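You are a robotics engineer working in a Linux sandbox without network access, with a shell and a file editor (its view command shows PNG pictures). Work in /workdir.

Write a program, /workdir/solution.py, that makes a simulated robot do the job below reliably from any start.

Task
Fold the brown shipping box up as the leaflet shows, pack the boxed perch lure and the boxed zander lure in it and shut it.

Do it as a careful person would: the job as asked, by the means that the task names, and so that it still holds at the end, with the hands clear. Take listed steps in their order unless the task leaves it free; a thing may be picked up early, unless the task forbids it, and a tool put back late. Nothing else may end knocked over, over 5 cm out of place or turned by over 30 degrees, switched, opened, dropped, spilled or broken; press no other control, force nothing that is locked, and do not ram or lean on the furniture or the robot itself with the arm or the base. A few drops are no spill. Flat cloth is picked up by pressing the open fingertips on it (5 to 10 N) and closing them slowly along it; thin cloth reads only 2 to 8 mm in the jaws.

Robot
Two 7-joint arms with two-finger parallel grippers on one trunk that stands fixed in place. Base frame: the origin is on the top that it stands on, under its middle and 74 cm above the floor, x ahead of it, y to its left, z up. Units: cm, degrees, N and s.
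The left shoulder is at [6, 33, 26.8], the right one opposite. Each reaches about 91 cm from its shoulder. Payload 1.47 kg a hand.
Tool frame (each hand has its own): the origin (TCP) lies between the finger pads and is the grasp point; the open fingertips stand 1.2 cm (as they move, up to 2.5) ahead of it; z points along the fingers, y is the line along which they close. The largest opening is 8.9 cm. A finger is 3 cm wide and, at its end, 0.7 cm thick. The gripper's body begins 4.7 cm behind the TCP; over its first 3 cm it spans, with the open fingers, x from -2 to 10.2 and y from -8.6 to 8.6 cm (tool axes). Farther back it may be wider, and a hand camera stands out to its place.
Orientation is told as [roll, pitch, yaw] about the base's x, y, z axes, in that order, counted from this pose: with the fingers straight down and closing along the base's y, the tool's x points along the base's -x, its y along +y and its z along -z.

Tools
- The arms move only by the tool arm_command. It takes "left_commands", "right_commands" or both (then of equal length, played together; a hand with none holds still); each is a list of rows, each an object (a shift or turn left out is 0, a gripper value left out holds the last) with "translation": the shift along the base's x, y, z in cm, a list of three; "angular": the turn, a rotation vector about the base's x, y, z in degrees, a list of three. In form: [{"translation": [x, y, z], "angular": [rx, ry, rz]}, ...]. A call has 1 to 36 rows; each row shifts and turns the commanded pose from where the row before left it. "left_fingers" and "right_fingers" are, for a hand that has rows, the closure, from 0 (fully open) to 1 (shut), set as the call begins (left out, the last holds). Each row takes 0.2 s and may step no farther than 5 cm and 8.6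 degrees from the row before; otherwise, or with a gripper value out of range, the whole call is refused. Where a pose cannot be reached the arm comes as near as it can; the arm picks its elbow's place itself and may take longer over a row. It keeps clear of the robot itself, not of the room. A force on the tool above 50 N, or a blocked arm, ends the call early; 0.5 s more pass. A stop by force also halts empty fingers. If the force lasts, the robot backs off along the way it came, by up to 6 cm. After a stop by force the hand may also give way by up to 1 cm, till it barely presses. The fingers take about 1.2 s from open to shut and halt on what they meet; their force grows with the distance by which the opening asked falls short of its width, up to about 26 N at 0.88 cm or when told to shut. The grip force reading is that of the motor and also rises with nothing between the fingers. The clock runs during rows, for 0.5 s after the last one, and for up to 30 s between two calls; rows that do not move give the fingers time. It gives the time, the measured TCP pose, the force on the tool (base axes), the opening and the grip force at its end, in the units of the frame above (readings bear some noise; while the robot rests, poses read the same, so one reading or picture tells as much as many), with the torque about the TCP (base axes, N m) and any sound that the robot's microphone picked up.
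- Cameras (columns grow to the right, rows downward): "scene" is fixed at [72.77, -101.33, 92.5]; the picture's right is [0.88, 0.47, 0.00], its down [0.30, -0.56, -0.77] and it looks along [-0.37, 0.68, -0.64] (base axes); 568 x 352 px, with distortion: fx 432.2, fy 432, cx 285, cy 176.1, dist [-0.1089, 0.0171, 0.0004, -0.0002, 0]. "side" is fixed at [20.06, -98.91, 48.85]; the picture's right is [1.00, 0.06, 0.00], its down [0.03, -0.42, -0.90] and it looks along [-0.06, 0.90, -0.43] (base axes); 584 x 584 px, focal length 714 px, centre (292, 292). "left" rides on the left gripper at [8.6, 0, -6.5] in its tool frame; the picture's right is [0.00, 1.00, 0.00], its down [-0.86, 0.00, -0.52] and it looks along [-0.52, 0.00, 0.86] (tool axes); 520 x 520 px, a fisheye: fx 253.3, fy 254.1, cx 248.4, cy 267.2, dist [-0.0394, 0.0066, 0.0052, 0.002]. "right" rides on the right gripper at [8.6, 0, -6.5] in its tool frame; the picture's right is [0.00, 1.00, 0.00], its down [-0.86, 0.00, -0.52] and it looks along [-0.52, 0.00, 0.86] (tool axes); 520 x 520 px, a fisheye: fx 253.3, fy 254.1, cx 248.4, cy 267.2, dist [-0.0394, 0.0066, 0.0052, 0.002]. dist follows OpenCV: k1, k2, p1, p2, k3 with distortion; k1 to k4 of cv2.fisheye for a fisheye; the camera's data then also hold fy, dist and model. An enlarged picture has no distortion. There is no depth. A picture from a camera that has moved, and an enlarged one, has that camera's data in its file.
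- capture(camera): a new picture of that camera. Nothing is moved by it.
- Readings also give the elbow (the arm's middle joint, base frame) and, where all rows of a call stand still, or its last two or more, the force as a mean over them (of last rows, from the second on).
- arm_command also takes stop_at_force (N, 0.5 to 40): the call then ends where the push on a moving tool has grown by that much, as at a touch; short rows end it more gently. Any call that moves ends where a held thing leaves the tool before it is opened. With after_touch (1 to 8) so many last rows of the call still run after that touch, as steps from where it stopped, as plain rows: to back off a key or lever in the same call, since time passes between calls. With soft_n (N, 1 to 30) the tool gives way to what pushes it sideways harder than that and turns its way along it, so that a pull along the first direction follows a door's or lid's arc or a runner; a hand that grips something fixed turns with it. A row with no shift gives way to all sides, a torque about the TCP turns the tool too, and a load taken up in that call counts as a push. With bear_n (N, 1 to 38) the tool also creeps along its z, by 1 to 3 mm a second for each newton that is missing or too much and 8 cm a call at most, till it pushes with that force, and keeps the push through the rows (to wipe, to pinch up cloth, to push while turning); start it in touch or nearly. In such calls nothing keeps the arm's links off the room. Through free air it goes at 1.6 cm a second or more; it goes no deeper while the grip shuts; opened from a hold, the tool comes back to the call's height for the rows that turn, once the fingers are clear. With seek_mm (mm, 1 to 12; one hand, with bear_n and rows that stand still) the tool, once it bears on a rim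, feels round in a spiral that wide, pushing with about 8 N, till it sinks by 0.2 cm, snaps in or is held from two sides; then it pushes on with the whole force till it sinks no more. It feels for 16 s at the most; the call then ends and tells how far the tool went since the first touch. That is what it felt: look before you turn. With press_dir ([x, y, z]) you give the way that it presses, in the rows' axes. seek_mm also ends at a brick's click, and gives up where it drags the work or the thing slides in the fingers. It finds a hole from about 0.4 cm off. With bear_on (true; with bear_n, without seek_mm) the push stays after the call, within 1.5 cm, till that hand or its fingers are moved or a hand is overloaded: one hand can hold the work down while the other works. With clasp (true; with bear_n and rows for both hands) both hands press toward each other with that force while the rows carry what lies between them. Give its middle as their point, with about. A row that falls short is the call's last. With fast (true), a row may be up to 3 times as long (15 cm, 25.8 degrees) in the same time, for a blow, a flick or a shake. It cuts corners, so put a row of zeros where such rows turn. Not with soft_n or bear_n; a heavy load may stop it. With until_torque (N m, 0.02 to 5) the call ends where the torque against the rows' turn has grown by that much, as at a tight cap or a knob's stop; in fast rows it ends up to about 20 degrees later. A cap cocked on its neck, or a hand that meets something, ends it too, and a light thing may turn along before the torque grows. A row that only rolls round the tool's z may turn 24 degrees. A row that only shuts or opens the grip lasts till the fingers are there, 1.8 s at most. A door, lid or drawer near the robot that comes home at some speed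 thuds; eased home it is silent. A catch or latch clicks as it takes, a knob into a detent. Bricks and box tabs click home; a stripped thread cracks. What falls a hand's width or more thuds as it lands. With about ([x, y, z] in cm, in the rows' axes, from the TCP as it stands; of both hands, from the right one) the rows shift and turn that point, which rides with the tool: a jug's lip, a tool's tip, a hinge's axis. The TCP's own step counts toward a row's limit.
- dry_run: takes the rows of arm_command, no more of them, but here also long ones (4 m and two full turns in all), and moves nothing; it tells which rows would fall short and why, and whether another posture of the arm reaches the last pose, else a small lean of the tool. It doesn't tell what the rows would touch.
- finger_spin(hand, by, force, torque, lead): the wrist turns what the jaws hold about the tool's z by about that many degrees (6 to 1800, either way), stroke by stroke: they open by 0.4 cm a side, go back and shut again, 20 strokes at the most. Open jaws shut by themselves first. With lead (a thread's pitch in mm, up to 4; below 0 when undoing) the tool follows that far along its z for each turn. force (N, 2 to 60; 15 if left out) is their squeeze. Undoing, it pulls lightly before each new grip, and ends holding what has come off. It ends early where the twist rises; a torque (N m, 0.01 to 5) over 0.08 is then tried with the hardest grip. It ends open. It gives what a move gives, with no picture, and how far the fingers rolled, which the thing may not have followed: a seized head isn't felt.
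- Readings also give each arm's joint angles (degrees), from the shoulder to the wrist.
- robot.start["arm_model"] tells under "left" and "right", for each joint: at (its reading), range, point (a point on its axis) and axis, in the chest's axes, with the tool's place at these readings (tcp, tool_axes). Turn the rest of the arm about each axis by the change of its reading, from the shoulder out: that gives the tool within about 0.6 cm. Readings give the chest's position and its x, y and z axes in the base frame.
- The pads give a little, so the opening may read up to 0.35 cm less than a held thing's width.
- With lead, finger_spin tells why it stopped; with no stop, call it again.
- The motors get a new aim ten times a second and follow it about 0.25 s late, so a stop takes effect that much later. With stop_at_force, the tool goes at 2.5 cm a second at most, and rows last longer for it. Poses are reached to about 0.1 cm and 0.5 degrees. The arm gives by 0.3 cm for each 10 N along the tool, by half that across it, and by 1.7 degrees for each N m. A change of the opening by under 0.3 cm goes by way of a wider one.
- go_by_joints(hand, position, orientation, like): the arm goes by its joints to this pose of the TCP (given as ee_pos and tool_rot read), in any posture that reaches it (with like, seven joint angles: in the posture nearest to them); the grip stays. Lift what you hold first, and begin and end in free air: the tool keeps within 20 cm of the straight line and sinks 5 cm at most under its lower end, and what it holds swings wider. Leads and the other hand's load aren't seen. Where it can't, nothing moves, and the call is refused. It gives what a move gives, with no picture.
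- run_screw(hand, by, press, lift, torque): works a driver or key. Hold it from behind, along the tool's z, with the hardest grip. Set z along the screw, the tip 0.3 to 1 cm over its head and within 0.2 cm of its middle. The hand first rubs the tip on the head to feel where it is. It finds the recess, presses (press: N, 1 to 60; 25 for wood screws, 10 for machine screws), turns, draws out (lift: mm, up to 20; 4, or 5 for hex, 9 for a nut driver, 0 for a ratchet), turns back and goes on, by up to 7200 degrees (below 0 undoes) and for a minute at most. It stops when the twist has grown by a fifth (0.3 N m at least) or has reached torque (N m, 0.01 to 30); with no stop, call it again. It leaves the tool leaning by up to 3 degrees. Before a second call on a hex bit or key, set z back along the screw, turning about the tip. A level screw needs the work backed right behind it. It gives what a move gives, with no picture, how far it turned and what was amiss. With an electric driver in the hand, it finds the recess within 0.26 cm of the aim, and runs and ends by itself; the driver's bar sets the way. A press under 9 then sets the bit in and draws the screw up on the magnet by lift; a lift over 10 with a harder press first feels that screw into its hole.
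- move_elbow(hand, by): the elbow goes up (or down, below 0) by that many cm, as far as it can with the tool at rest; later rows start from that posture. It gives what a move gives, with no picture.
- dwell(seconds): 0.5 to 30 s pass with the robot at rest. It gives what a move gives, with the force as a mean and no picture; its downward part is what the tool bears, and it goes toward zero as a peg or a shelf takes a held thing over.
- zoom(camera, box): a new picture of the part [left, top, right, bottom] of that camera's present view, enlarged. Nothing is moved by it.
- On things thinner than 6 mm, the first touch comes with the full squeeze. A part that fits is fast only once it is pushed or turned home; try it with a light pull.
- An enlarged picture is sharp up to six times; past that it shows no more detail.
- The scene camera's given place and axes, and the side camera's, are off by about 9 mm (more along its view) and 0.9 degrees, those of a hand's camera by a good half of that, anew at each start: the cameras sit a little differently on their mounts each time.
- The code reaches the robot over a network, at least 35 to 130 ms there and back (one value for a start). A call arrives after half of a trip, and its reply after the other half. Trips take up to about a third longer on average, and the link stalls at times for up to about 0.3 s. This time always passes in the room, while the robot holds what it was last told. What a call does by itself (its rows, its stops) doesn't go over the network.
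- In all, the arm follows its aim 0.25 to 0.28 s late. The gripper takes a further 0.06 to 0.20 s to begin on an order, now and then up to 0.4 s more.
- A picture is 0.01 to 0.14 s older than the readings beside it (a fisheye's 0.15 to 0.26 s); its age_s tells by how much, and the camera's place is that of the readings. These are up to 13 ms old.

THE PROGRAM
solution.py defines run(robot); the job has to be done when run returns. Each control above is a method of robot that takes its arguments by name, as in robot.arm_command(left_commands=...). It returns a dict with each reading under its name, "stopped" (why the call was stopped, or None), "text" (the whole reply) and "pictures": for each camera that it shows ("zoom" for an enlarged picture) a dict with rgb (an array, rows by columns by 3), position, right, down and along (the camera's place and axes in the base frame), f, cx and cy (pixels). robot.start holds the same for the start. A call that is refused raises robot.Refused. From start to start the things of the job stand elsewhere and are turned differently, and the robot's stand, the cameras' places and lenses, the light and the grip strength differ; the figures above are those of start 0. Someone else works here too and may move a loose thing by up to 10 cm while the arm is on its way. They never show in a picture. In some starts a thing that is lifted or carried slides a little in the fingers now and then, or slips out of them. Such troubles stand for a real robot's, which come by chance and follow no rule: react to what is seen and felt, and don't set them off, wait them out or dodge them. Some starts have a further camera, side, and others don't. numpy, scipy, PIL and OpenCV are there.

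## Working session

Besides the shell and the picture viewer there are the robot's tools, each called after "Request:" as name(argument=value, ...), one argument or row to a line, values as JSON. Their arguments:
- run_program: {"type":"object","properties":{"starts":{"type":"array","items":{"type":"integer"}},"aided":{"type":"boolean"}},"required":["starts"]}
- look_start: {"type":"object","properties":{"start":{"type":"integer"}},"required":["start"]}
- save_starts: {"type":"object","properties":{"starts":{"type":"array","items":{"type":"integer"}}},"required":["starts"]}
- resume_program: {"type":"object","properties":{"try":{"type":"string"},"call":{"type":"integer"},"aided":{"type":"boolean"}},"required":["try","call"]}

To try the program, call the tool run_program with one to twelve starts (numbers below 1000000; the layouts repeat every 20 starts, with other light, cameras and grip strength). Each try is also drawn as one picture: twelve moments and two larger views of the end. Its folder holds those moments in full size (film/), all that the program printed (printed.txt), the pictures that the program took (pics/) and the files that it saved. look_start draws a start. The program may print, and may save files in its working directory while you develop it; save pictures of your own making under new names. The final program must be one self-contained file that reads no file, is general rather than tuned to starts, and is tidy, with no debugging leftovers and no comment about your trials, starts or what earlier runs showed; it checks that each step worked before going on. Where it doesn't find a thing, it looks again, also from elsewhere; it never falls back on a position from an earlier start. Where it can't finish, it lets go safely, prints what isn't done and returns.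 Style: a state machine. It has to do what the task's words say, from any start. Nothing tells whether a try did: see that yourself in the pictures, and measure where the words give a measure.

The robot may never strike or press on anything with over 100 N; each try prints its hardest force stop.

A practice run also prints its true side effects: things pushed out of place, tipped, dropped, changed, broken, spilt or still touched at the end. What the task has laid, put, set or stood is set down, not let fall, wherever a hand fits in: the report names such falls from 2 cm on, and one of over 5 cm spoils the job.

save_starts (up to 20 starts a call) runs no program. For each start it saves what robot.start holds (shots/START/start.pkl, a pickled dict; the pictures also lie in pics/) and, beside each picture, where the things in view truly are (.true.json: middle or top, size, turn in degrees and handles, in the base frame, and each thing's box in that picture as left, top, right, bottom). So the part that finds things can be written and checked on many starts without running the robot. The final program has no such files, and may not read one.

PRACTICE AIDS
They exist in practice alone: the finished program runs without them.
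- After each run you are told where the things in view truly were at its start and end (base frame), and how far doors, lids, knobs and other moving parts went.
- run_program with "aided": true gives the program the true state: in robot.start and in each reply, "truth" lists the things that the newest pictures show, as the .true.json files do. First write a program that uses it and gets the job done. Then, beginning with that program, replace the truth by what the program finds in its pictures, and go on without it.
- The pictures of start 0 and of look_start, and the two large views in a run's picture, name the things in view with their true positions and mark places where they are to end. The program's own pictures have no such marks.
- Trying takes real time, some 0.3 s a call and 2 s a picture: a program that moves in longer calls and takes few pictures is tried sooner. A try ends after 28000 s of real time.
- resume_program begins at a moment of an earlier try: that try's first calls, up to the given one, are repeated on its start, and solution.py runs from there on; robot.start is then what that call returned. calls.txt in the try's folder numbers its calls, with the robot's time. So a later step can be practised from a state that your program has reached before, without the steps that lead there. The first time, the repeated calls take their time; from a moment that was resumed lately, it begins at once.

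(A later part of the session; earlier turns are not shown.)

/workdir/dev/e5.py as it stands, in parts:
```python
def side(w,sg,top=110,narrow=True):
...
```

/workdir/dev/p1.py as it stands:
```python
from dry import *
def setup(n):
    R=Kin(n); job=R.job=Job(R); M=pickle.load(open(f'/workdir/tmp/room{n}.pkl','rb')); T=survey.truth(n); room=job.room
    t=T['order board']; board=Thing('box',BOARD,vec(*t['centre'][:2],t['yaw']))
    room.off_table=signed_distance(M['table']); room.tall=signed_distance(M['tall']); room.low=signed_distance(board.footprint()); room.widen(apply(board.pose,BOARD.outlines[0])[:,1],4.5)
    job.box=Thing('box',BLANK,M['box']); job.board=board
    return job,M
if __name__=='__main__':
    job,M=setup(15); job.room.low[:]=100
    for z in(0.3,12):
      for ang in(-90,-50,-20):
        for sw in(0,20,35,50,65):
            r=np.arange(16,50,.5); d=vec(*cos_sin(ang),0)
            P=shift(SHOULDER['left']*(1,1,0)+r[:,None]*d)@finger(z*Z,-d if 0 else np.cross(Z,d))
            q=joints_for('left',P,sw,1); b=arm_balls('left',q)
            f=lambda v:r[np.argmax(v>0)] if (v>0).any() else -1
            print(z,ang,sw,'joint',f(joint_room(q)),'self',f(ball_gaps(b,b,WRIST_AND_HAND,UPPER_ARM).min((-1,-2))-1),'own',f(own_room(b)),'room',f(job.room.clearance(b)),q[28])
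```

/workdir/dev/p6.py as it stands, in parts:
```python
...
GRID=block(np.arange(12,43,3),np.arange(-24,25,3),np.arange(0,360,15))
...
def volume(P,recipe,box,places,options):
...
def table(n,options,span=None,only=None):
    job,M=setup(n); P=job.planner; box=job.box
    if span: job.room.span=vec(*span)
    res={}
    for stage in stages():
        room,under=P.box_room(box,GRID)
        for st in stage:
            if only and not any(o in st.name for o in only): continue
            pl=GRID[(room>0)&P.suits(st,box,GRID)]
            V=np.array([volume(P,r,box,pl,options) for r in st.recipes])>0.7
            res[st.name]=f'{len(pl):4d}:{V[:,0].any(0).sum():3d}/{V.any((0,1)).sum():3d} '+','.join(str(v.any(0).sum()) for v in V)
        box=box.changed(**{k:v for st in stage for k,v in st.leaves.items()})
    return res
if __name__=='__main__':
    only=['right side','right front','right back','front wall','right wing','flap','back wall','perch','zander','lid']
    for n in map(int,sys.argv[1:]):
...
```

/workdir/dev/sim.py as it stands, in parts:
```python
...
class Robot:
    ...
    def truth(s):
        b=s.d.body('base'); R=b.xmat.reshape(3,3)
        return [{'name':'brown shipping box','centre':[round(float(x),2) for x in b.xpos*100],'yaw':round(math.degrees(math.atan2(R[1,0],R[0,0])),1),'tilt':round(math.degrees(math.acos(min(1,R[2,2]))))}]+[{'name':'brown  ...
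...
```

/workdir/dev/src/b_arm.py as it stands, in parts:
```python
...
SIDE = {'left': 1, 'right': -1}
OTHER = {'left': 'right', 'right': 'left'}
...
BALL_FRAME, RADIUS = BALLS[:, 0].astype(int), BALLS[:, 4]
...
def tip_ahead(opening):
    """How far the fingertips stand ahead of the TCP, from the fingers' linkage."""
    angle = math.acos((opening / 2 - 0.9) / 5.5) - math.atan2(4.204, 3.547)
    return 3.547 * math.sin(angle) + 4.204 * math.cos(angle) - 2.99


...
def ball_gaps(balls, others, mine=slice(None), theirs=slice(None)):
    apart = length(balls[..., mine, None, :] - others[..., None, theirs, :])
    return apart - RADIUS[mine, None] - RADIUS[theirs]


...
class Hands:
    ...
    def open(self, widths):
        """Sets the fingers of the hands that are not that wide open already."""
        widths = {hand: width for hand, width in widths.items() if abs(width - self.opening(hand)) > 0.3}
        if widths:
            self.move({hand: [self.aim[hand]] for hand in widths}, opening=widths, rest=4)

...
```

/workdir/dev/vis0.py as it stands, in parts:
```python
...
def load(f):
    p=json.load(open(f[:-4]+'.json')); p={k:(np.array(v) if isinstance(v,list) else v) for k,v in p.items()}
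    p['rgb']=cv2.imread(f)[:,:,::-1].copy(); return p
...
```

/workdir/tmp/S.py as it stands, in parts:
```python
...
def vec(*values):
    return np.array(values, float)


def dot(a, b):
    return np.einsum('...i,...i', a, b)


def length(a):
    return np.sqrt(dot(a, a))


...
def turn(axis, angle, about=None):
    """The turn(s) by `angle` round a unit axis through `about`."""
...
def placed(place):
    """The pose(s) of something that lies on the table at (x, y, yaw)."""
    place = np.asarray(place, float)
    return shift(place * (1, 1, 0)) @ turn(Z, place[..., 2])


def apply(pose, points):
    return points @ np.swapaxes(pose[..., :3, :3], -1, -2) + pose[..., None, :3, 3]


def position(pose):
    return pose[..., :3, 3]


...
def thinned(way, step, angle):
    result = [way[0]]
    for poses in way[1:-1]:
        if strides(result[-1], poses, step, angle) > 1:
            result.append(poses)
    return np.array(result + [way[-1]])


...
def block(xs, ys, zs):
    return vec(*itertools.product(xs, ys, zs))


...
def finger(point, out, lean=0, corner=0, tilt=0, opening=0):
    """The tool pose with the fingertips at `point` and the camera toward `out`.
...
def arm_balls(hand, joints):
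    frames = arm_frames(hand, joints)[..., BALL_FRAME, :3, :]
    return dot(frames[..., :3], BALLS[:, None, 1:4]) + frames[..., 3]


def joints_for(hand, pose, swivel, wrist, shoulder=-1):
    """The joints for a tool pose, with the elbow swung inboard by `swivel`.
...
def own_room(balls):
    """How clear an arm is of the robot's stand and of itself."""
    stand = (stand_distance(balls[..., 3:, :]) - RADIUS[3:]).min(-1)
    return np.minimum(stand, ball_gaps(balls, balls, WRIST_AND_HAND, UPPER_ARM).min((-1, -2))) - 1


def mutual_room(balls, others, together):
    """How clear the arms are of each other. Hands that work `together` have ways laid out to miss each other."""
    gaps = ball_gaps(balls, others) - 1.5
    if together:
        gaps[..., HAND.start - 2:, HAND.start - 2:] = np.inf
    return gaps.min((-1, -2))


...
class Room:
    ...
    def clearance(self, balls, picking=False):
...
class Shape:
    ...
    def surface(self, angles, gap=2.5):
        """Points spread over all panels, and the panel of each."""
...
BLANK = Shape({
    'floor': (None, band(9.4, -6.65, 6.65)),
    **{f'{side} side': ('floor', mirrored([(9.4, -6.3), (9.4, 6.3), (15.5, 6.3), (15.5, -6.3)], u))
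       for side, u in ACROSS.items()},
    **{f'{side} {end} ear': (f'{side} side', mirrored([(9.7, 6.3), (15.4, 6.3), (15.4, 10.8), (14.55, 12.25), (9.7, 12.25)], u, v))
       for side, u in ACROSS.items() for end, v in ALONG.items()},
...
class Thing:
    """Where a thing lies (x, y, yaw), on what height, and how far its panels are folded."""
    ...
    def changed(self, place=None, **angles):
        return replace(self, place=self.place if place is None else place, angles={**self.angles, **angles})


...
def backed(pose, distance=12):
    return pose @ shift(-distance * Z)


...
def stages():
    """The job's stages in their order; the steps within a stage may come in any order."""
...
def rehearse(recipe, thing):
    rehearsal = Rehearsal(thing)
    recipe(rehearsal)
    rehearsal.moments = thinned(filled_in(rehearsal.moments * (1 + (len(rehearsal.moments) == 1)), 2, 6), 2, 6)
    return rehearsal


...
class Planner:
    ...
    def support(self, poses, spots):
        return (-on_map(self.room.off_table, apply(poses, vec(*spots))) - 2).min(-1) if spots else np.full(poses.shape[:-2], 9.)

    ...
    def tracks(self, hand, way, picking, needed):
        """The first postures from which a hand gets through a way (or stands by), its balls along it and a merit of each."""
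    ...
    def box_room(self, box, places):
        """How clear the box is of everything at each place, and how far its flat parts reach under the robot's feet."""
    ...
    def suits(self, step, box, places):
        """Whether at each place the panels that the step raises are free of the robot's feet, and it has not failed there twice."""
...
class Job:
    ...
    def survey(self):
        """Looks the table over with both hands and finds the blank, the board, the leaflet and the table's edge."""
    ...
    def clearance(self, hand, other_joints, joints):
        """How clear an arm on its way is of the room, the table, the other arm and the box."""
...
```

View /workdir/tmp/a.png

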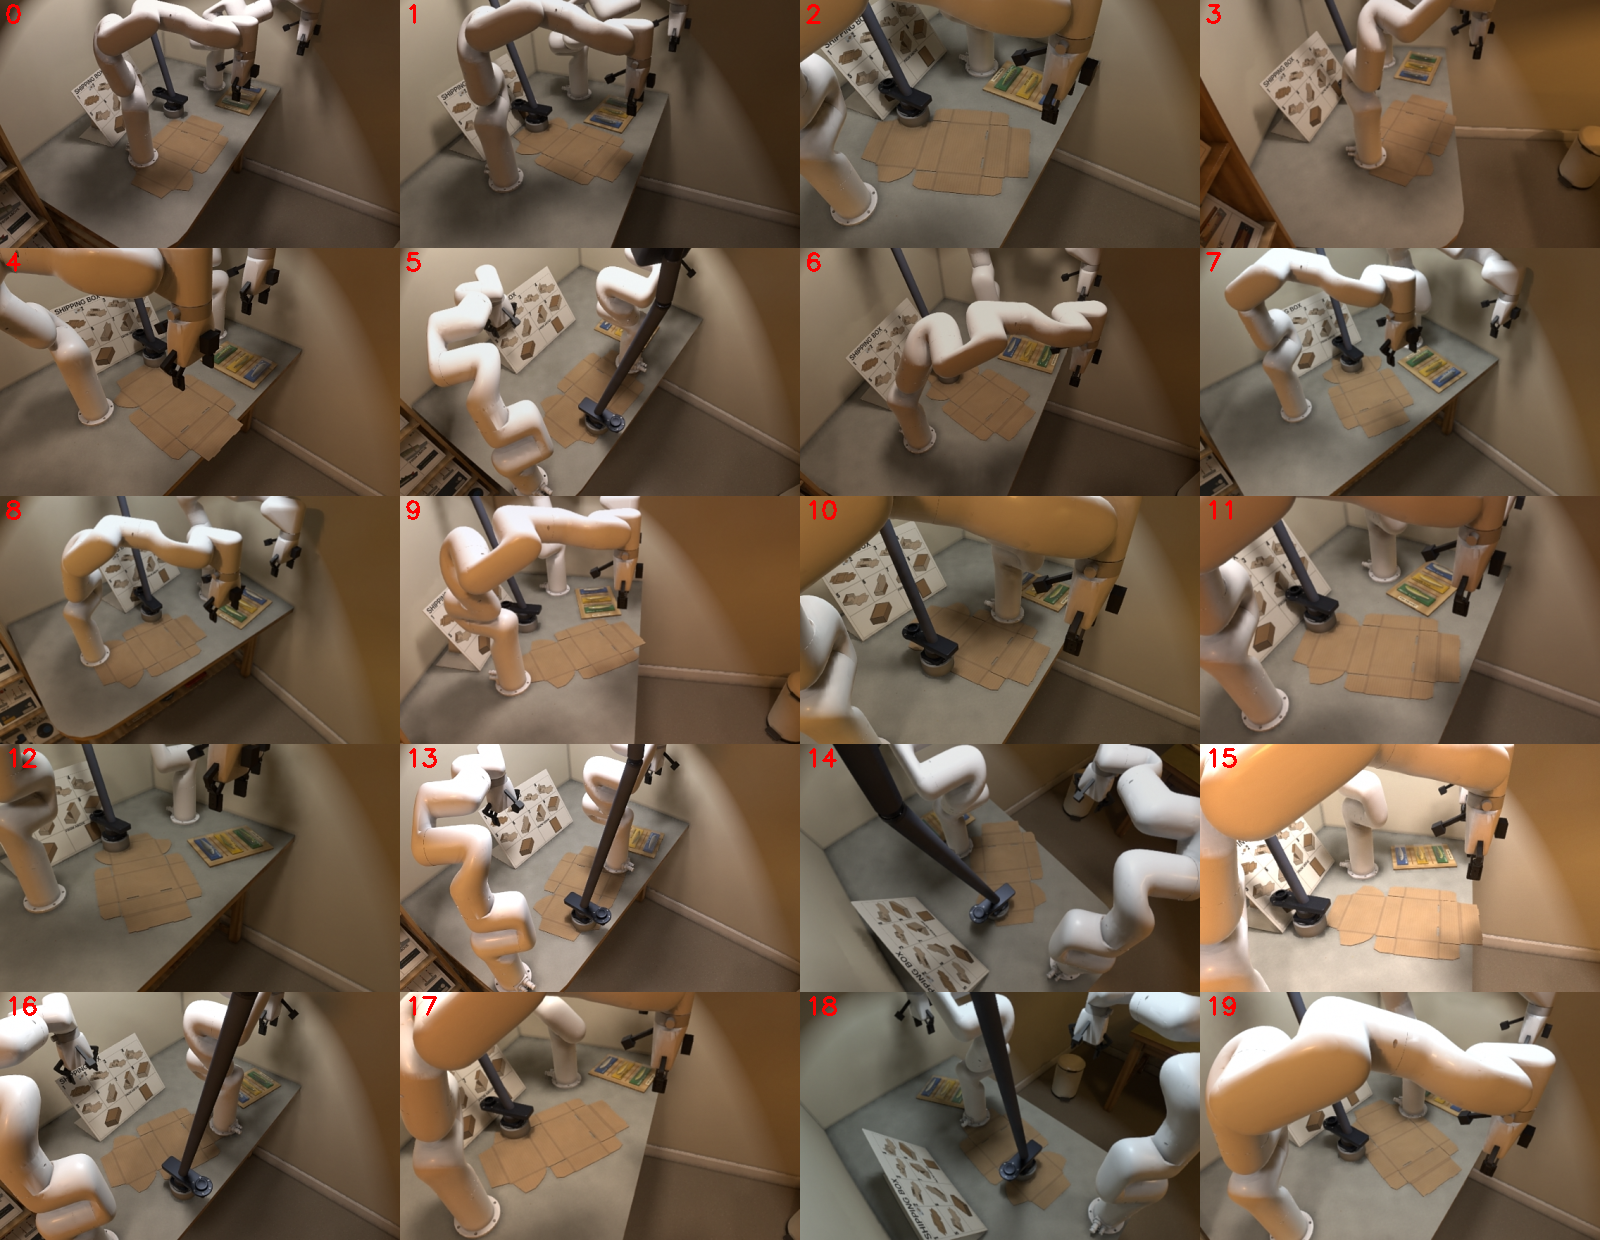

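```bash
cd /workdir/dev
cat > p7.py <<'E'
from p6 import *
OPT=[(s,w) for s in(0,20,40) for w in(1,-1)]
def setup2(n):
    job,M=setup(n); s=job.room.span
    job.room.span=vec(-65,s[1]) if job.board.place[1]>0 else vec(s[0],65)
    return job
def state(name):
    box=Thing('box',BLANK,np.zeros(3))
    for stage in stages():
        if any(name in st.name for st in stage): return box,[st for st in stage if name in st.name][0]
        box=box.changed(**{k:v for st in stage for k,v in st.leaves.items()})
def count(job,name,recipes=None,show=False):
    box,st=state(name); box.place=job.box.place; P=job.planner; room,under=P.box_room(box,GRID); pl=GRID[(room>0)&P.suits(st,box,GRID)]
    V=np.array([volume(P,r,box,pl,OPT) for r in recipes or st.recipes])>0.7
    if show: print(pl[V.any((0,1))].astype(int).tolist()[:40])
    return f'{V[:,0].any(0).sum():3d}/{V.any((0,1)).sum():3d} '+','.join(str(v.any(0).sum()) for v in V)
if __name__=='__main__':
    for n in map(int,sys.argv[1:]):
        job=setup2(n)
        for name in ['right side','right front','right back','front wall','right wing','back wall','shut']:
            print(n,name,count(job,name,show=name in('back wall','shut')),flush=True)
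E
(timeout 560 python3 p7.py 18 3 10 > ../tmp/d1.txt 2>&1 &) ; timeout 560 python3 p7.py 13 14 5 > ../tmp/d2.txt 2>&1; sleep 8; cat ../tmp/d1.txt ../tmp/d2.txt; cat f6.py | head -80
```

```text
18 right side  27/233 175,134,131
18 right front   3/ 74 69,16
18 right back   0/ 23 19,4
18 front wall   2/ 96 57,55
18 right wing  10/ 56 40,36,40
[[15, -9, 255], [15, 9, 285], [18, -9, 270], [18, 9, 270], [21, -6, 300], [21, 6, 240], [24, -6, 180], [24, -3, 180], [24, 0, 0], [24, 0, 180], [24, 3, 0], [24, 6, 0]]
18 back wall   0/ 12 6,6
[]
18 shut   0/  0 0
3 right side  69/236 202,202,179
3 right front  39/ 99 98,47
3 right back  21/107 93,55
3 front wall   5/164 127,78
3 right wing  63/156 127,121,113
[[15, -9, 255], [18, -9, 270], [21, -9, 270], [21, -9, 285], [21, -6, 270], [21, -6, 285], [21, -6, 300], [24, -12, 285], [24, -9, 270], [24, -9, 285], [24, -9, 300], [24, -6, 180], [24, -6, 270], [24, -6, 285], [24, -6, 300], [24, -3, 180], [24, 0, 180], [27, -18, 285], [27, -15, 285], [27, -15, 300], [27, -12, 285], [27, -12, 300], [27, -9, 285], [27, -9, 300], [27, -9, 315], [27, -6, 285], [27, -6, 300], [27, -6, 315], [27, -3, 165], [27, -3, 180], [27, -3, 285], [27, -3, 300], [27, 0, 180], [27, 0, 225], [30, -21, 300], [30, -18, 285], [30, -18, 300], [30, -15, 285], [30, -15, 300], [30, -12, 285]]
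3 back wall   2/ 64 8,56
[[27, -12, 195], [27, -9, 195], [27, -6, 195], [27, -6, 210], [27, -3, 195], [30, -12, 195], [30, -9, 195], [30, -9, 210], [30, -6, 195], [30, -6, 210], [30, -3, 195], [30, -3, 210], [30, 0, 195], [33, -24, 0], [33, -24, 345], [33, -21, 0], [33, -21, 345], [33, -18, 0], [33, -18, 345], [33, -15, 0], [33, -15, 345], [33, -12, 0], [33, -12, 180], [33, -12, 195], [33, -12, 345], [33, -9, 180], [33, -9, 195], [33, -9, 210], [33, -6, 180], [33, -6, 195], [33, -6, 210], [33, -3, 180], [33, -3, 195], [33, -3, 210], [33, 0, 180], [33, 0, 210]]
3 shut  22/ 36 36
10 right side  27/231 173,134,131
10 right front   3/ 72 69,14
10 right back   0/ 23 19,4
10 front wall   2/ 93 57,52
10 right wing  10/ 56 40,36,40
[[15, -9, 255], [15, 9, 285], [18, -9, 270], [18, 9, 270], [21, -6, 300], [21, 6, 240], [24, -6, 180], [24, -3, 180], [24, 0, 0], [24, 0, 180], [24, 3, 0], [24, 6, 0]]
10 back wall   0/ 12 6,6
[]
10 shut   0/  0 0
13 right side  63/247 194,148,182
13 right front  24/ 86 60,48
13 right back   3/  3 2,1
13 front wall  23/194 150,77
13 right wing  18/ 63 55,23,38
[[24, -3, 315]]
13 back wall   0/  1 0,1
[[27, 3, 345], [27, 6, 330], [27, 6, 345], [27, 9, 345], [27, 12, 345], [30, 0, 345], [30, 3, 330], [30, 3, 345], [30, 6, 300], [30, 6, 330], [30, 6, 345], [30, 9, 330], [30, 9, 345], [30, 12, 345], [33, 3, 330], [33, 6, 0], [33, 6, 330], [33, 6, 345], [33, 9, 0], [33, 9, 330], [33, 9, 345], [33, 12, 0], [33, 12, 345], [36, 9, 330], [36, 9, 345], [36, 12, 330], [36, 12, 345], [39, 12, 330], [39, 15, 330], [39, 24, 165]]
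13 shut  22/ 30 30
14 right side 101/494 400,340,341
14 right front  40/171 156,71
14 right back  14/106 85,34
14 front wall  30/277 172,158
14 right wing  35/143 113,77,92
[[15, -9, 255], [15, 9, 285], [18, -9, 270], [18, 9, 270], [21, -9, 270], [21, -9, 285], [21, -6, 270], [21, -6, 285], [21, -6, 300], [21, 6, 240], [21, 6, 255], [21, 6, 270], [21, 9, 255], [21, 9, 270], [24, -12, 285], [24, -9, 270], [24, -9, 285], [24, -9, 300], [24, -6, 180], [24, -6, 270], [24, -6, 285], [24, -6, 300], [24, -3, 180], [24, -3, 300], [24, -3, 315], [24, 0, 0], [24, 0, 180], [24, 3, 0], [24, 3, 225], [24, 3, 240], [24, 6, 0], [24, 6, 240], [24, 6, 255], [24, 6, 270], [24, 9, 240], [24, 9, 255], [24, 9, 270], [24, 12, 255], [27, -9, 315], [27, -6, 315]]
14 back wall   0/ 56 28,28
[[27, -12, 195], [27, -9, 195], [27, -6, 195], [27, -6, 210], [27, -3, 195], [27, 3, 345], [27, 6, 330], [27, 6, 345], [27, 9, 345], [27, 12, 345], [30, -12, 195], [30, -9, 195], [30, -6, 195], [30, -3, 195], [30, 0, 195], [30, 0, 345], [30, 3, 345], [30, 6, 345], [30, 9, 345], [30, 12, 345], [30, 15, 345]]
14 shut  11/ 21 21
5 right side  24/167 125,88,115
5 right front  10/ 40 27,22
5 right back   0/  0 0,0
5 front wall  27/194 144,85
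5 right wing  12/ 35 31,10,19
[[24, -3, 315], [27, 0, 315]]
5 back wall   0/  2 0,2
[[27, 3, 345], [27, 6, 330], [27, 6, 345], [27, 9, 345], [27, 12, 345], [30, 0, 345], [30, 3, 330], [30, 3, 345], [30, 6, 330], [30, 6, 345], [30, 9, 330], [30, 9, 345], [30, 12, 345], [33, 6, 330], [33, 6, 345], [33, 9, 0], [33, 9, 330], [33, 9, 345], [33, 12, 0], [33, 12, 345], [33, 21, 180], [33, 24, 180], [36, 12, 330], [36, 12, 345], [39, 15, 330], [39, 24, 165]]
5 shut  19/ 26 26
def back6(w,h):
    b=w.b; O=w.V; H=w.P(0,6.65,0); L=18.55
    R=frame_zx(-Z,O); tip=A(0,0,2.42)-1.55*R.T@O
    def at(r,z,lean=0):
        Q=rot(np.cross(Z,O),lean)@R
        return H+O*r+Z*z-Q@tip,Q
    cur=lambda:((b.cmd[h][0]+R@tip-H)@O,(b.cmd[h][0]+R@tip)[2])
    def st(t): w.log(t,h,tip); b.look(); b.state()
    b.goto(h,*at(L+1.5,10)); b.move({h:[at(L+0.8,0.6)]},fingers={h:1},hold=2)
    b.move({h:[at(L+0.8,-0.3)]},step=0.1,stop_at_force=2); w.log('down',h,tip)
    b.move({h:[at(L-0.4,cur()[1])]},step=0.1,stop_at_force=2); w.log('edge',h,tip)
    r,z0=cur(); arc=lambda a:at(r*cs(a)[0],z0+r*cs(a)[1])
    b.move({h:[arc(0)]*3+[arc(a) for a in np.r_[1:16:1.]]},bear_n=4,press_dir=list(-O)); st('a15')
    p=b.cmd[h][0]-arc(15)[0]
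    b.move({h:[(arc(a)[0]+p,R) for a in np.r_[16:33:1.]]},bear_n=3,press_dir=list(-O)); st('a32')
    r,z=cur(); r=math.hypot(r,z); print('r',r)
    def on(a,lean,d): return at(r*cs(a)[0]-d*cs(lean)[1],r*cs(a)[1]-d*cs(lean)[0],lean)
    b.move({h:[on(35,8,0.2),on(38,16,0.6),on(42,24,1.0),on(47,30,1.5),on(55,35,2)]},turn=3,step=1,hold=2); st('a55')
    b.move({h:[on(a,90-a+min(a-55,15),2) for a in np.r_[60:96:5.]]},step=1,hold=2); st('a95')
    b.note(b.r.dwell(seconds=4)); st('dw')
    b.move({h:[on(a,min(105-a,50),2) for a in np.r_[85:44:-10.]]+[at(22,14,30),at(22,24,0)]},step=2,hold=2); st('rel')
def shut6(w,h,g,s=5,lean=10):
    b=w.b; O=w.V
    Rg=rot(w.U,lean)@frame_zx(-Z,-w.V); tg=A(-1.55,0,2.42); pg=w.P(0,-5.7,6.4+1.1*math.tan(math.radians(lean)))-Rg@tg
    b.goto(g,pg+8*Z,Rg); b.move({g:[(pg+0.6*Z,Rg)]},fingers={g:1},hold=4)
    b.move({g:[b.cmd[g]]},hold=8,bear_n=22,bear_on=True,press_dir=[0,0,-1]); w.log('hold',g,tg)
    R=frame_zx(-Z,O); tip=A(-1.55,0,2.42)
    def st(t): w.log(t,h,tip); b.look(); b.state()
    def at(bw,lid,lean,s=s,gap=0.15):
        t=bw+lid; Q=rot(np.cross(Z,O),lean)@R
        return w.P(0,6.65+6.1*cs(bw)[0]+s*cs(t)[0]+gap*cs(t)[1],0.15+6.1*cs(bw)[1]+s*cs(t)[1]-gap*cs(t)[0])-Q@tip,Q
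    p,Q=at(28,0,42,14); b.goto(h,p+10*Z+3*O,Q); b.move({h:[at(28,0,42,14),at(30,0,42,10.5)]},step=2,hold=1,fingers={h:1}); st('behind')
    b.move({h:[at(45,0,42,10.5),at(55,0,42,9.5),at(65,0,42,7),at(75,1,38,5),at(83,2,33),at(90,3,28)]},step=0.8,hold=2); st('bw90')
    for lo,hi in((3,23),(23,33),(33,43),(43,53),(53,60),(60,68),(68,78)):
        q=b.move({h:[at(90,a,28-a*0.2) for a in np.linspace(lo,hi,5)[1:]]},step=0.3,hold=2,stop_at_force=15); st(f'l{hi}')
        if q['stopped'] or np.linalg.norm(b.force(h))>14: return
    b.sync(g); b.move({g:[(b.cmd[g][0]+w.D(0,-1,1),Rg),(b.cmd[g][0]+w.D(0,-2,8),Rg)]},step=1); st('away')
    for a in(85,90,93):
        q=b.move({h:[at(90,a,12)]},step=0.2,hold=4,stop_at_force=15); st(f'l{a}'); print('heard',q.get('heard'))
    b.note(b.r.dwell(seconds=4)); b.by(h,8*Z,step=1); st('free'); b.note(b.r.dwell(seconds=5)); st('end')
def back7(w,h,sg,lean=42,top=88):
    b=w.b; H=w.P(0,6.65,0.15); p=w.P(sg*8.97,18.9,3.9); R=rot(w.U,-lean)@frame_zx(-Z,-w.V)
    at=lambda a,d=0:(H+rot(w.U,a)@(p-d*R[:,2]-H),rot(w.U,a)@R)
    def st(t): w.log(t,h); b.look(); b.state()
    b.goto(h,*at(0,11)); b.move({h:[at(0,6)]},fingers={h:1-2.6/8.9},hold=3); b.move({h:[at(0)]},step=1.5)
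    b.move({h:[at(0)]},fingers={h:1},hold=3); st('pinch')
    for lo,hi in((0,25),(25,55),(55,top)):
        b.move({h:[at(a) for a in np.linspace(lo,hi,8)[1:]]},hold=2); st(f'a{hi}')
    b.note(b.r.dwell(seconds=4))
    b.move({h:[at(a) for a in np.linspace(top,52,8)[1:]]}); b.move({h:[at(52)]},fingers={h:1-2.6/8.9},hold=3); st('open')
    b.move({h:[at(52,12)]}); st('rel')
def shut7(w,h,g,s=5,lean=35,ug=5,u1=2,u2=-4,rest=70):
    b=w.b; O=w.V
    Rg=rot(w.U,lean)@frame_zx(-Z,-w.V); tg=A(-0.55,0,2.42); pg=w.P(ug,-6.8,6.4)-Rg@tg
    b.goto(g,pg+8*Z,Rg); b.move({g:[(pg+0.6*Z,Rg)]},fingers={g:1},hold=4)
    b.move({g:[b.cmd[g]]},hold=8,bear_n=20,bear_on=True,press_dir=[0,0,-1]); w.log('hold',g,tg)
    R=frame_zx(-Z,O); tip=A(-1.55,0,2.42); rear=A(1.55,0,2.42)
    def st(t,tp=tip): w.log(t,h,tp); b.look(); b.state()
    def at(bw,lid,lean,s=s,u=u1,gap=0.15):
        t=bw+lid; Q=rot(np.cross(Z,O),lean)@R
        return w.P(u,6.65+6.1*cs(bw)[0]+s*cs(t)[0]+gap*cs(t)[1],0.15+6.1*cs(bw)[1]+s*cs(t)[1]-gap*cs(t)[0])-Q@tip,Q
    def fl(lid,f,t,gap=0.15):
        a=90+lid; c=a+f
        return w.P(u2,6.65+12.25*cs(a)[0]+t*cs(c)[0]+gap*cs(c)[1],6.25+12.25*cs(a)[1]+t*cs(c)[1]-gap*cs(c)[0])-R@rear,R
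    p,Q=at(28,0,42,14); b.goto(h,p+10*Z+3*O,Q); b.move({h:[at(28,0,42,14),at(30,0,42,10.5)]},step=2,hold=1,fingers={h:1})
    b.move({h:[at(45,0,42,10.5),at(55,0,42,9.5),at(65,0,42,7),at(75,1,38,5),at(83,2,33),at(90,3,28)]},step=0.8,hold=2); st('bw90')
    b.move({h:[at(90,a,28-a*0.25) for a in np.linspace(3,50,12)[1:]]},step=0.3,hold=8); st('l50')
    b.move({h:[at(90,50,8,8.5,(u1+u2)/2),at(90,50,0,12.25,u2)]},step=0.8,hold=2); st('apex')
    b.move({h:[fl(50,rest,0),fl(51,rest+3,3.3)]},step=0.6,hold=2); st('roof',rear)
    for seq in(((51,85),(52,95)),((52,105),(53,113)),((58,113),(64,112)),((69,108),(72,104))):
        q=b.move({h:[fl(a,f,3.3) for a,f in seq]},step=0.3,hold=2); st(f'f{seq[-1]}',rear)
        if np.linalg.norm(b.force(h))>14: return
    b.move({h:[(b.cmd[h][0]+w.D(0,-1,0.3),R),(b.cmd[h][0]+w.D(0,-1,7),R)]},step=1); st('off')
    b.move({h:[(w.P(u2,-3,12)-R@tip,R)]},step=1.5); b.move({h:[(w.P(u2,-3,6.2)-R@tip,R)]},step=0.4,stop_at_force=6); st('press')
    b.note(b.r.dwell(seconds=4)); b.by(h,8*Z,step=0.5); st('free'); b.sync(g); b.by(g,w.D(0,-2,6)); b.note(b.r.dwell(seconds=20)); st('end')
def shut8(w,h,g,u=0,rest=77,s=3.8):
    b=w.b; O=w.V; R=frame_zx(-Z,O); tip=A(-1.55,0,2.42); og=3.0; tg=A(-1.55,0,tip_ahead(og))
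    def st(t): w.log(t,h,tip); w.log(t,g,tg); b.look(); b.state()
    def G(v,z,lean):
        Q=rot(w.U,lean)@frame_zx(-Z,-w.V); return w.P(u,v,z)-Q@tg,Q
```

```bash
cd /workdir/dev; python3 - <<'E'
from p1 import *
for n in (5,13,16,0,10):
    T=survey.truth(n)
    for k,t in T.items():
        if 'box' not in k: print(n,k,{a:t[a] for a in t if a in('centre','size','yaw','top')})
E
sed -n 1,60p sim.py
```

```text
5 order board {'centre': [18.3, -50.7, 0.6], 'size': [19.0, 27.0, 1.2], 'yaw': -87.0}
13 order board {'centre': [8.3, -52.2, 0.6], 'size': [19.0, 27.0, 1.2], 'yaw': 101.0}
16 order board {'centre': [10.5, -61.7, 0.6], 'size': [19.0, 27.0, 1.2], 'yaw': -14.0}
0 order board {'centre': [24.6, 29.0, 0.6], 'size': [19.0, 27.0, 1.2], 'yaw': 1.0}
10 order board {'centre': [9.8, 54.3, 0.6], 'size': [19.0, 27.0, 1.2], 'yaw': 84.0}
import numpy as np, mujoco, math, cv2
from scipy.spatial.transform import Rotation as Rot
from scipy.spatial import ConvexHull
R0=np.diag([-1.,1.,-1.])
def rect(a,b,c,d): return [(a,c),(b,c),(b,d),(a,d)]
def mir(P,su=1,sv=1): return [(su*u,sv*v) for u,v in P]
EAR=[(9.7,6.3),(15.4,6.3),(15.4,10.8),(14.55,12.3),(9.7,12.3)]
WING=[(8.97,13.35),(10.2,13.6),(11.5,14.6),(12.8,16.2),(13.7,17.8),(14.25,19.5),(14.25,22.2),(8.97,24.3)]
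PAN={'base':(None,None,None,0,rect(-9.4,9.4,-6.65,6.65))}
for n,s in(('right',1),('left',-1)):
    PAN[n+' side']=('base',(s*9.4,0),(0,-s),12.6,mir(rect(9.4,15.5,-6.3,6.3),s))
    for m,t in(('back',1),('front',-1)): PAN[f'{n} {m} ear']=(n+' side',(s*12,t*6.3),(t,0),5.7,mir(EAR,s,t))
PAN['front wall']=('base',(0,-6.65),(-1,0),19,rect(-9.5,9.5,-12.75,-6.65))
PAN['wall top']=('front wall',(0,-12.75),(-1,0),18.2,rect(-9.1,9.1,-13.45,-12.75))
PAN['inner wall']=('wall top',(0,-13.45),(-1,0),18.2,rect(-9,9,-19.35,-13.45))
PAN['back wall']=('base',(0,6.65),(1,0),19,rect(-9.5,9.5,6.65,12.75))
PAN['lid']=('back wall',(0,12.75),(1,0),18,rect(-8.97,8.97,12.75,25))
PAN['lid flap']=('lid',(0,25),(1,0),16.6,[(-8.3,25),(8.3,25),(7.3,30.2),(-7.3,30.2)])
for n,s in(('right',1),('left',-1)): PAN[n+' lid wing']=('lid',(s*8.97,19),(0,-s),11,mir(WING,s))
def tip_ahead(o):
    a=math.acos((o/2-0.9)/5.5)-math.atan2(4.2039,3.5465)
    return 3.5465*math.sin(a)+4.2039*math.cos(a)-2.99
def f(v): return ' '.join('%.6f'%x for x in np.ravel(v))
def build(box,mu_f,mu_c,kk,lures):
    meshes=[]
    def mesh(V,extra=''):
        V=np.array(V,float)
        if len(V)==8 and all(len(set(V[:,i]))==2 for i in range(3)): return f'<geom type="box" pos="{f(V.mean(0)/100)}" size="{f(np.ptp(V,axis=0)/200)}" {extra}/>'
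        meshes.append(f'<mesh name="m{len(meshes)}" vertex="{f(np.array(V)/100)}"/>'); return f'<geom type="mesh" mesh="m{len(meshes)-1}" {extra}/>'
    def body(n):
        par,pv,ax,L,P=PAN[n]; s=f'<body name="{n}"'
        if par is None:
            a=math.radians(box[2])/2; s+=f' pos="{box[0]/100} {box[1]/100} 0.0015" quat="{math.cos(a)} 0 0 {math.sin(a)}"><joint type="free" name="box" armature="0.002"/>'
        else:
            k=kk*L/12.6*57.3
            s+=f'><joint name="{n}" pos="{pv[0]/100} {pv[1]/100} 0" axis="{ax[0]} {ax[1]} 0" stiffness="{k}" damping="{k*0.03}" frictionloss="{k*math.radians(8)}" armature="2e-4" solreffriction="0.004 1" solimpfriction="0.999 0.9999 0.001" range="-178 178"/>'
        s+=mesh([(u,v,z) for u,v in P for z in(-.15,.15)],f'density="170" friction="{mu_c}"')
        return s+''.join(body(c) for c in PAN if PAN[c][0]==n)+'</body>'
    def cub(x0,x1,y0,y1,z0,z1): return [(x,y,z) for x in(x0,x1) for y in(y0,y1) for z in(z0,z1)]
    def hand(h):
        G=f'priority="1" friction="{mu_f}" contype="2" conaffinity="1" density="1"'
        s=f'<body name="{h}" gravcomp="1"><inertial pos="0 0 0" mass="1" diaginertia=".004 .004 .004"/>'
        for i,k in enumerate((6000,6000,3500)): s+=f'<joint name="{h}{i}" type="slide" axis="{f(np.eye(3)[i])}" stiffness="{k}" damping="200"/>'
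        s+=f'<joint name="{h}r" type="ball" stiffness="34" damping="1"/>'
        s+=mesh([(x*a,y*b,z) for a,b,z in((2.3,5.1,-4.7),(3.7,4.7,-15.3)) for x in(1,-1) for y in(1,-1)],G)
        s+=mesh(cub(-3.7,3.7,-3.7,3.7,-25,-15.3),G)+mesh(cub(-5.6,-3.3,-1.3,1.3,-12,-8.3),G)+mesh(cub(7.5,10.9,-1.3,1.3,-10,-6.6),G)
        for t in(1,-1):
            s+=f'<body name="{h}f{t}" gravcomp="1"><inertial pos="0 0 0" mass=".1" diaginertia="1e-4 1e-4 1e-4"/><joint name="{h}y{t}" type="slide" axis="0 {t} 0" stiffness="6000" damping="120" range="0 .0445" solreflimit="0.004 1" solimplimit="0.99 0.999 0.001" armature="0.5"/><joint name="{h}z{t}" type="slide" axis="0 0 1" stiffness="100000" damping="400" armature="0.5"/>'
            s+=mesh(cub(-1.55,1.55,0,t*.68,-1.5,2.42),G)+mesh(cub(-.8,.8,t*.6,t*1.35,-2.2,1.65),G)
            s+=mesh([(x,t*y,z) for x in(-.8,.8) for y,z in((.3,-2),(1.4,-1.7),(5.1,-3.6),(5.1,-4.5),(.6,-4.5))],G)+'</body>'
        return s+'</body>'
    eq=''.join(f'<joint joint1="{h}y1" joint2="{h}y-1" solref="0.004 1"/>' for h in('left','right'))
    L=''.join(f'<body name="lure{i}" pos="{x/100} {y/100} .011" euler="0 0 {a}"><freejoint/><geom type="box" size=".0725 .024 .01" mass=".04" friction="0.5"/></body>' for i,(x,y,a) in enumerate(lures))
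    B=body('base')+hand('left')+hand('right')+L
    return f'''<mujoco><option timestep="0.002" integrator="implicitfast" cone="elliptic" impratio="10"><flag multiccd="enable"/></option>
<default><geom solref="0.005 1" solimp="0.98 0.995 0.001"/></default><asset>{''.join(meshes)}</asset>
<worldbody><geom type="plane" size="2 2 .1" friction="0.45"/>{B}</worldbody><equality>{eq}</equality></mujoco>'''
class Refused(Exception): pass
class Robot:
    Refused=Refused
```

```bash
cd /workdir/dev; cat > p8.py <<'E'
from p7 import *
job=setup2(13); P=job.planner
for N in(100,1000):
  poses=placed(GRID[:N])@finger(vec(0,0,1),X)
  def T(n,f):
    t=time.perf_counter()
    for _ in range(20): r=f()
    print(N,n,f'{(time.perf_counter()-t)*50:.2f} ms'); return r
  q=T('ik',lambda:joints_for('left',poses,20,1)); b=T('balls',lambda:arm_balls('left',q)); T('own',lambda:own_room(b)); T('room',lambda:job.room.clearance(b)); T('mutual',lambda:mutual_room(b,b,True))
E
python3 p8.py
```

```text
100 ik 4.31 ms
100 balls 1.68 ms
100 own 1.40 ms
100 room 0.79 ms
100 mutual 1.26 ms
1000 ik 7.97 ms
1000 balls 7.47 ms
1000 own 10.04 ms
1000 room 6.42 ms
1000 mutual 13.35 ms
```

```bash
cd /workdir/dev; python3 - <<'E'
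import re
p='/workdir/dev/src/b_arm.py'; s=open(p).read()
s=s.replace('''    apart = length(balls[..., mine, None, :] - others[..., None, theirs, :])
    return apart - RADIUS[mine, None] - RADIUS[theirs]''','''    a, b = balls[..., mine, :], others[..., theirs, :]
    squares = dot(a, a)[..., :, None] + dot(b, b)[..., None, :] - 2 * a @ np.swapaxes(b, -1, -2)
    return np.sqrt(np.abs(squares)) - RADIUS[mine, None] - RADIUS[theirs]''')
open(p,'w').write(s)
E
cat > p9.py <<'E'
"""explore worker x holder variants"""
from p7 import *
def cloud(o,gap=.6):
    P=[]; t=tip_ahead(o)-2.42
    def cub(x0,x1,y0,y1,z0,z1): P.append(block(*[np.linspace(a,b,max(2,int(abs(b-a)/gap)+1)) for a,b in((x0,x1),(y0,y1),(z0,z1))]))
    for z in np.arange(-15.3,-4.6,.7): k=(z+15.3)/10.6; cub(-3.7+1.4*k,3.7-1.4*k,-4.7-.4*k,4.7+.4*k,z,z+.01)
    cub(-3.7,3.7,-3.7,3.7,-25,-15.3); cub(-5.6,-3.3,-1.3,1.3,-12,-8.3); cub(7.5,10.9,-1.3,1.3,-10,-6.6); cub(3,7.5,-1,1,-13,-10)
    for s in(1,-1):
        cub(-.8,.8,s*(o/2+.6),s*(o/2+1.35),-2.2+t,1.65+t)
        for k in np.linspace(0,1,8): cub(-.8,.8,s*(o/2+1.4+3.7*k-.5),s*(o/2+1.4+3.7*k),-1.7-1.9*k+t,-4.5)
        cub(-1.55,1.55,s*o/2,s*(o/2+.68),-1.5+t,2.42+t)
    P=np.concatenate(P); d=cKDTree(P).query_ball_point(P,gap*1.25,return_length=True)
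    return P[d<np.percentile(d,62)]
C0=cloud(0); T0=cKDTree(cloud(0,.4))
def hand_gap(W,H):
    H=np.broadcast_to(H,W.shape)
    return min(T0.query(apply(np.linalg.inv(h)@w,C0[::2]),distance_upper_bound=4)[0].min() for w,h in zip(W,H))
def box_gap(W,box,skip=()):
    pts,own=BLANK.surface(box.angles,.5); names=np.array(BLANK.names)[own]; pts=pts[(pts[:,2]>1)&~np.isin(names,list(skip))]
    return min(T0.query(apply(np.linalg.inv(w),pts),distance_upper_bound=4)[0].min() for w in W)-.15 if len(pts) else 4
FLIP=turn(Z,180)
def tilted(way,axis,a):
    return np.array([turn(axis,a,position(backed(p,-2.42)))@p for p in way])
def leaning(point,out,toward,a):
    p=finger(point,out); return p if not a else turn(np.cross(Z,toward),a,point)@p
DIRS={'+x':X,'-x':-X,'+y':Y,'-y':-Y}
def holder_set(spots,a=14):
    return {f'{x},{y} cam{c} lean{l}':leaning(vec(x,y,.3),DIRS[c],DIRS.get(l,X),a*(l in DIRS)) for x,y in spots for c in DIRS for l in[*DIRS,'0']}
class Scene:
    def __init__(s,n,name):
        s.job=job=setup2(n); s.P=P=job.planner; box,st=state(name); box.place=job.box.place
        room,under=P.box_room(box,GRID); s.places=GRID[(room>0)&P.suits(st,box,GRID)]; s.poses=placed(s.places)
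    def worker(s,W):
        out={}
        for h in SIDE:
            A=tracks(s.P,h,thinned(W,6,20),s.poses,OPT); a=np.flatnonzero(np.max([t[0] for t in A],0)>.7); out[h]=a,[(r[a],b[a],w) for r,b,w in A]
        return out
    def holder(s,H,live):
        return {h:(live[OTHER[h]],tracks(s.P,h,H,s.poses[live[OTHER[h]]],OPT)) for h in SIDE if len(live[OTHER[h]])}
    def pair(s,Wk,Hd,spots):
        ok=np.zeros(len(s.poses),bool); sup=s.P.support(s.poses,spots)
        for h in SIDE:
            if OTHER[h] not in Hd: continue
            a,A=Wk[h]; l,B=Hd[OTHER[h]]; j=np.searchsorted(l,a)
            for (r,b,_),(r2,b2,_) in itertools.product(A,B):
                k=np.flatnonzero((r>.7)&(r2[j]>.7)&(sup[a]>.7)&~ok[a])
                if len(k): ok[a[k]]=mutual_room(b[k],b2[j[k]][:,-1:] if b2.shape[1]!=b.shape[1] else b2[j[k]],True).min(1)>.7
        return ok
def explore(name,workers,holders,layouts,picks=7,by_yaw=False):
    box,st=state(name); after=box.changed(**st.leaves)
    holders={k:H for k,H in holders.items() if box_gap([H,backed(H,4)],after)>.8}
    pairs=[(w,k) for w,W in workers.items() for k,H in holders.items() if hand_gap(thinned(W,3,10),H)>1.]
    print(name,len(holders),'holders',len(pairs),'pairs',{w:round(box_gap(W,box,st.leaves),1) for w,W in workers.items()},flush=True)
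    OK={p:[] for p in pairs}; PL=[]
    for n in layouts:
        S_=Scene(n,name); Wk={w:S_.worker(W) for w,W in workers.items()}; PL.append(S_.places)
        live={h:np.unique(np.concatenate([v[h][0] for v in Wk.values()])) for h in SIDE}
        print('  ',n,'worker alone',{w:len(np.union1d(v['left'][0],v['right'][0])) for w,v in Wk.items()},flush=True)
        for k,H in holders.items():
            if not any(p[1]==k for p in pairs): continue
            Hd=S_.holder(np.array([backed(H),H]),live)
            for w in workers:
                if (w,k) in OK: OK[w,k].append(S_.pair(Wk[w],Hd,[position(backed(H,-2.42))]))
    pickle.dump((OK,PL,layouts),open(f'/workdir/tmp/var_{name}.pkl','wb'))
    greedy(OK,PL,picks)
def greedy(OK,PL,picks):
    have=[np.zeros(len(p),bool) for p in PL]
    for _ in range(picks):
        best=max(OK,key=lambda p:sum(np.log(3+(a|b).sum()) for a,b in zip(have,OK[p]))); have=[a|b for a,b in zip(have,OK[best])]
        print('    ',best,[int(a.sum()) for a in have],flush=True)
def way_of(name,i=0):
    box,st=state(name); return rehearse(st.recipes[i],box).moments[:,0]
if __name__=='__main__':
  for name in sys.argv[1:]:
    W=way_of(name)
    if name=='right side': explore(name,{'plain':W,'t+':tilted(W,X,15),'t-':tilted(W,X,-15)},holder_set([(-5,0),(-2.5,0),(-7.5,0)]),[18,5,3])
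    if name=='right back': explore(name,{'plain':W,'flip':W@FLIP,'l+':tilted(W,Y,12),'l-':tilted(W,Y,-12),'fl+':tilted(W,Y,12)@FLIP,'fl-':tilted(W,Y,-12)@FLIP},holder_set([(-5,0),(-3,-3),(2,-3)]),[18,5,13])
    if name=='right wing': explore(name,{'plain':W,'t+':tilted(W,X,15),'t-':tilted(W,X,-15)},holder_set([(-6,20),(-2.5,20)]),[18,5,13])
E
(timeout 570 python3 p9.py "right side" > ../tmp/d1.txt 2>&1 &) ; timeout 570 python3 p9.py "right back" "right wing" > ../tmp/d2.txt 2>&1; sleep 3; cat ../tmp/d1.txt ../tmp/d2.txt
```

```text
right side 59 holders 103 pairs {'plain': 4, 't+': 4, 't-': 4}
   18 worker alone {'plain': 644, 't+': 582, 't-': 535}
   5 worker alone {'plain': 504, 't+': 467, 't-': 380}
   3 worker alone {'plain': 438, 't+': 376, 't-': 399}
     ('plain', '-7.5,0 cam+x lean-y') [179, 162, 196]
     ('t-', '-7.5,0 cam+y lean+y') [265, 201, 294]
     ('t+', '-2.5,0 cam-y lean+y') [330, 256, 335]
     ('t-', '-2.5,0 cam+y lean-y') [366, 296, 366]
     ('t+', '-5,0 cam-y lean-y') [401, 329, 383]
     ('t-', '-7.5,0 cam-x lean0') [428, 336, 385]
     ('t-', '-5,0 cam-y lean-y') [434, 349, 385]
right back 46 holders 74 pairs {'plain': np.float64(-0.0), 'flip': np.float64(-0.0), 'l+': np.float64(-0.0), 'l-': np.float64(-0.1), 'fl+': np.float64(-0.0), 'fl-': np.float64(-0.1)}
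   18 worker alone {'plain': 115, 'flip': 153, 'l+': 122, 'l-': 113, 'fl+': 151, 'fl-': 130}
   5 worker alone {'plain': 42, 'flip': 85, 'l+': 35, 'l-': 56, 'fl+': 56, 'fl-': 104}
   13 worker alone {'plain': 89, 'flip': 158, 'l+': 90, 'l-': 106, 'fl+': 119, 'fl-': 177}
     ('l+', '2,-3 cam-y lean-y') [33, 27, 64]
     ('fl+', '-3,-3 cam+x lean-y') [47, 37, 82]
     ('plain', '-5,0 cam-x lean+y') [68, 37, 82]
     ('fl+', '2,-3 cam-y lean-y') [71, 39, 86]
     ('flip', '-3,-3 cam-x lean-x') [79, 39, 87]
     ('fl-', '-3,-3 cam-y lean-y') [79, 40, 94]
     ('l+', '-3,-3 cam-x lean-x') [84, 40, 95]
right wing 39 holders 92 pairs {'plain': np.float64(inf), 't+': np.float64(inf), 't-': np.float64(inf)}
   18 worker alone {'plain': 387, 't+': 350, 't-': 352}
   5 worker alone {'plain': 539, 't+': 520, 't-': 440}
   13 worker alone {'plain': 610, 't+': 603, 't-': 505}
     ('t-', '-2.5,20 cam-y lean-y') [48, 69, 85]
     ('t+', '-2.5,20 cam-y lean+y') [75, 106, 159]
     ('plain', '-6,20 cam+x lean+y') [93, 126, 181]
     ('t+', '-6,20 cam+x lean-y') [96, 148, 212]
     ('t-', '-6,20 cam+y lean-y') [96, 166, 232]
     ('plain', '-6,20 cam+x lean-y') [97, 174, 241]
     ('t+', '-2.5,20 cam-y lean-y') [99, 178, 246]
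```

```bash
cd /workdir/dev; cat > p10.py <<'E'
from p9 import *
OK,PL,L=pickle.load(open('/workdir/tmp/var_right back.pkl','rb'))
greedy({k:v for k,v in OK.items() if k[0] in('plain','flip')},PL,6)
for k,v in OK.items():
    if k[0] in('plain','flip') and sum(a.sum() for a in v)>35: print(k,[int(a.sum()) for a in v])
OK,PL,L=pickle.load(open('/workdir/tmp/var_right side.pkl','rb'))
def yaws(keys):
    for i,n in enumerate(L):
        ok=np.any([OK[k][i] for k in keys],0); print(n,' '.join(f'{int((PL[i][ok][:,2]==y).sum()):2d}' for y in range(0,360,15)))
print('  ',' '.join(f'{y//10:2d}' for y in range(0,360,15)))
yaws(list(OK))
yaws([('plain','-5,0 cam-x lean-x'),('t+','-2.5,0 cam-y lean+y'),('t-','-2.5,0 cam+y lean-y'),('t+','-5,0 cam-y lean-y'),('t-','-5,0 cam+y lean+y')])
greedy({k:v for k,v in OK.items() if '7.5' not in k[1]},PL,6)
greedy({k:v for k,v in OK.items() if '7.5' not in k[1] and k[0]=='plain'},PL,6)
E
python3 p10.py
```

```text
     ('plain', '-3,-3 cam+y lean-y') [6, 11, 31]
     ('flip', '-3,-3 cam-x lean-x') [22, 13, 38]
     ('plain', '2,-3 cam-y lean-y') [28, 16, 44]
     ('flip', '-3,-3 cam-y lean-y') [39, 16, 50]
     ('plain', '-5,0 cam-x lean+y') [54, 16, 50]
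     ('flip', '-3,-3 cam+x lean-y') [56, 16, 51]
('plain', '-3,-3 cam+x lean-y') [5, 11, 31]
('plain', '-3,-3 cam+y lean-y') [6, 11, 31]
('plain', '-3,-3 cam-y lean-y') [6, 11, 30]
('flip', '-3,-3 cam+x lean-y') [15, 4, 19]
('flip', '-3,-3 cam-x lean-y') [17, 4, 17]
('flip', '-3,-3 cam-y lean-y') [20, 4, 17]
    0  1  3  4  6  7  9 10 12 13 15 16 18 19 21 22 24 25 27 28 30 31 33 34
18 42 36 27 33 55 49 39 23  4  0  0  0  0  0  0  0  0  2 14 20 40 33 29 44
5 26 29 33 40 45 41 34 21 16 10  4  1  1  0  0  0  0  6 15 25 29 13  7  8
3  9 13 22 25 31 35 31 32 25 17  7  1  4  3  3  1  9 18 25 28 25 15 14 11
18 29 24 15 28 52 43 38 23  4  0  0  0  0  0  0  0  0  2 13 16 37 28 15 26
5 12 17 21 34 39 38 33 21 15  8  1  1  0  0  0  0  0  6 14 19 27 11  1  2
3  4  7 18 24 31 30 31 32 25 17  7  1  2  0  0  1  9 18 25 28 21 10 11  9
     ('t+', '-5,0 cam-x lean-y') [188, 153, 189]
     ('plain', '-5,0 cam-y lean+y') [274, 219, 283]
     ('t-', '-2.5,0 cam+y lean-y') [325, 278, 332]
     ('t+', '-2.5,0 cam+y lean+y') [365, 300, 353]
     ('t-', '-5,0 cam+y lean+y') [393, 314, 370]
     ('plain', '-5,0 cam-y lean-y') [409, 338, 370]
     ('plain', '-5,0 cam+y lean-y') [169, 137, 194]
     ('plain', '-5,0 cam-y lean+y') [244, 206, 259]
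     ('plain', '-5,0 cam-y lean-y') [276, 235, 259]
     ('plain', '-5,0 cam+y lean+y') [307, 247, 261]
     ('plain', '-2.5,0 cam-x lean-x') [318, 250, 270]
     ('plain', '-5,0 cam-x lean-y') [321, 251, 273]
```

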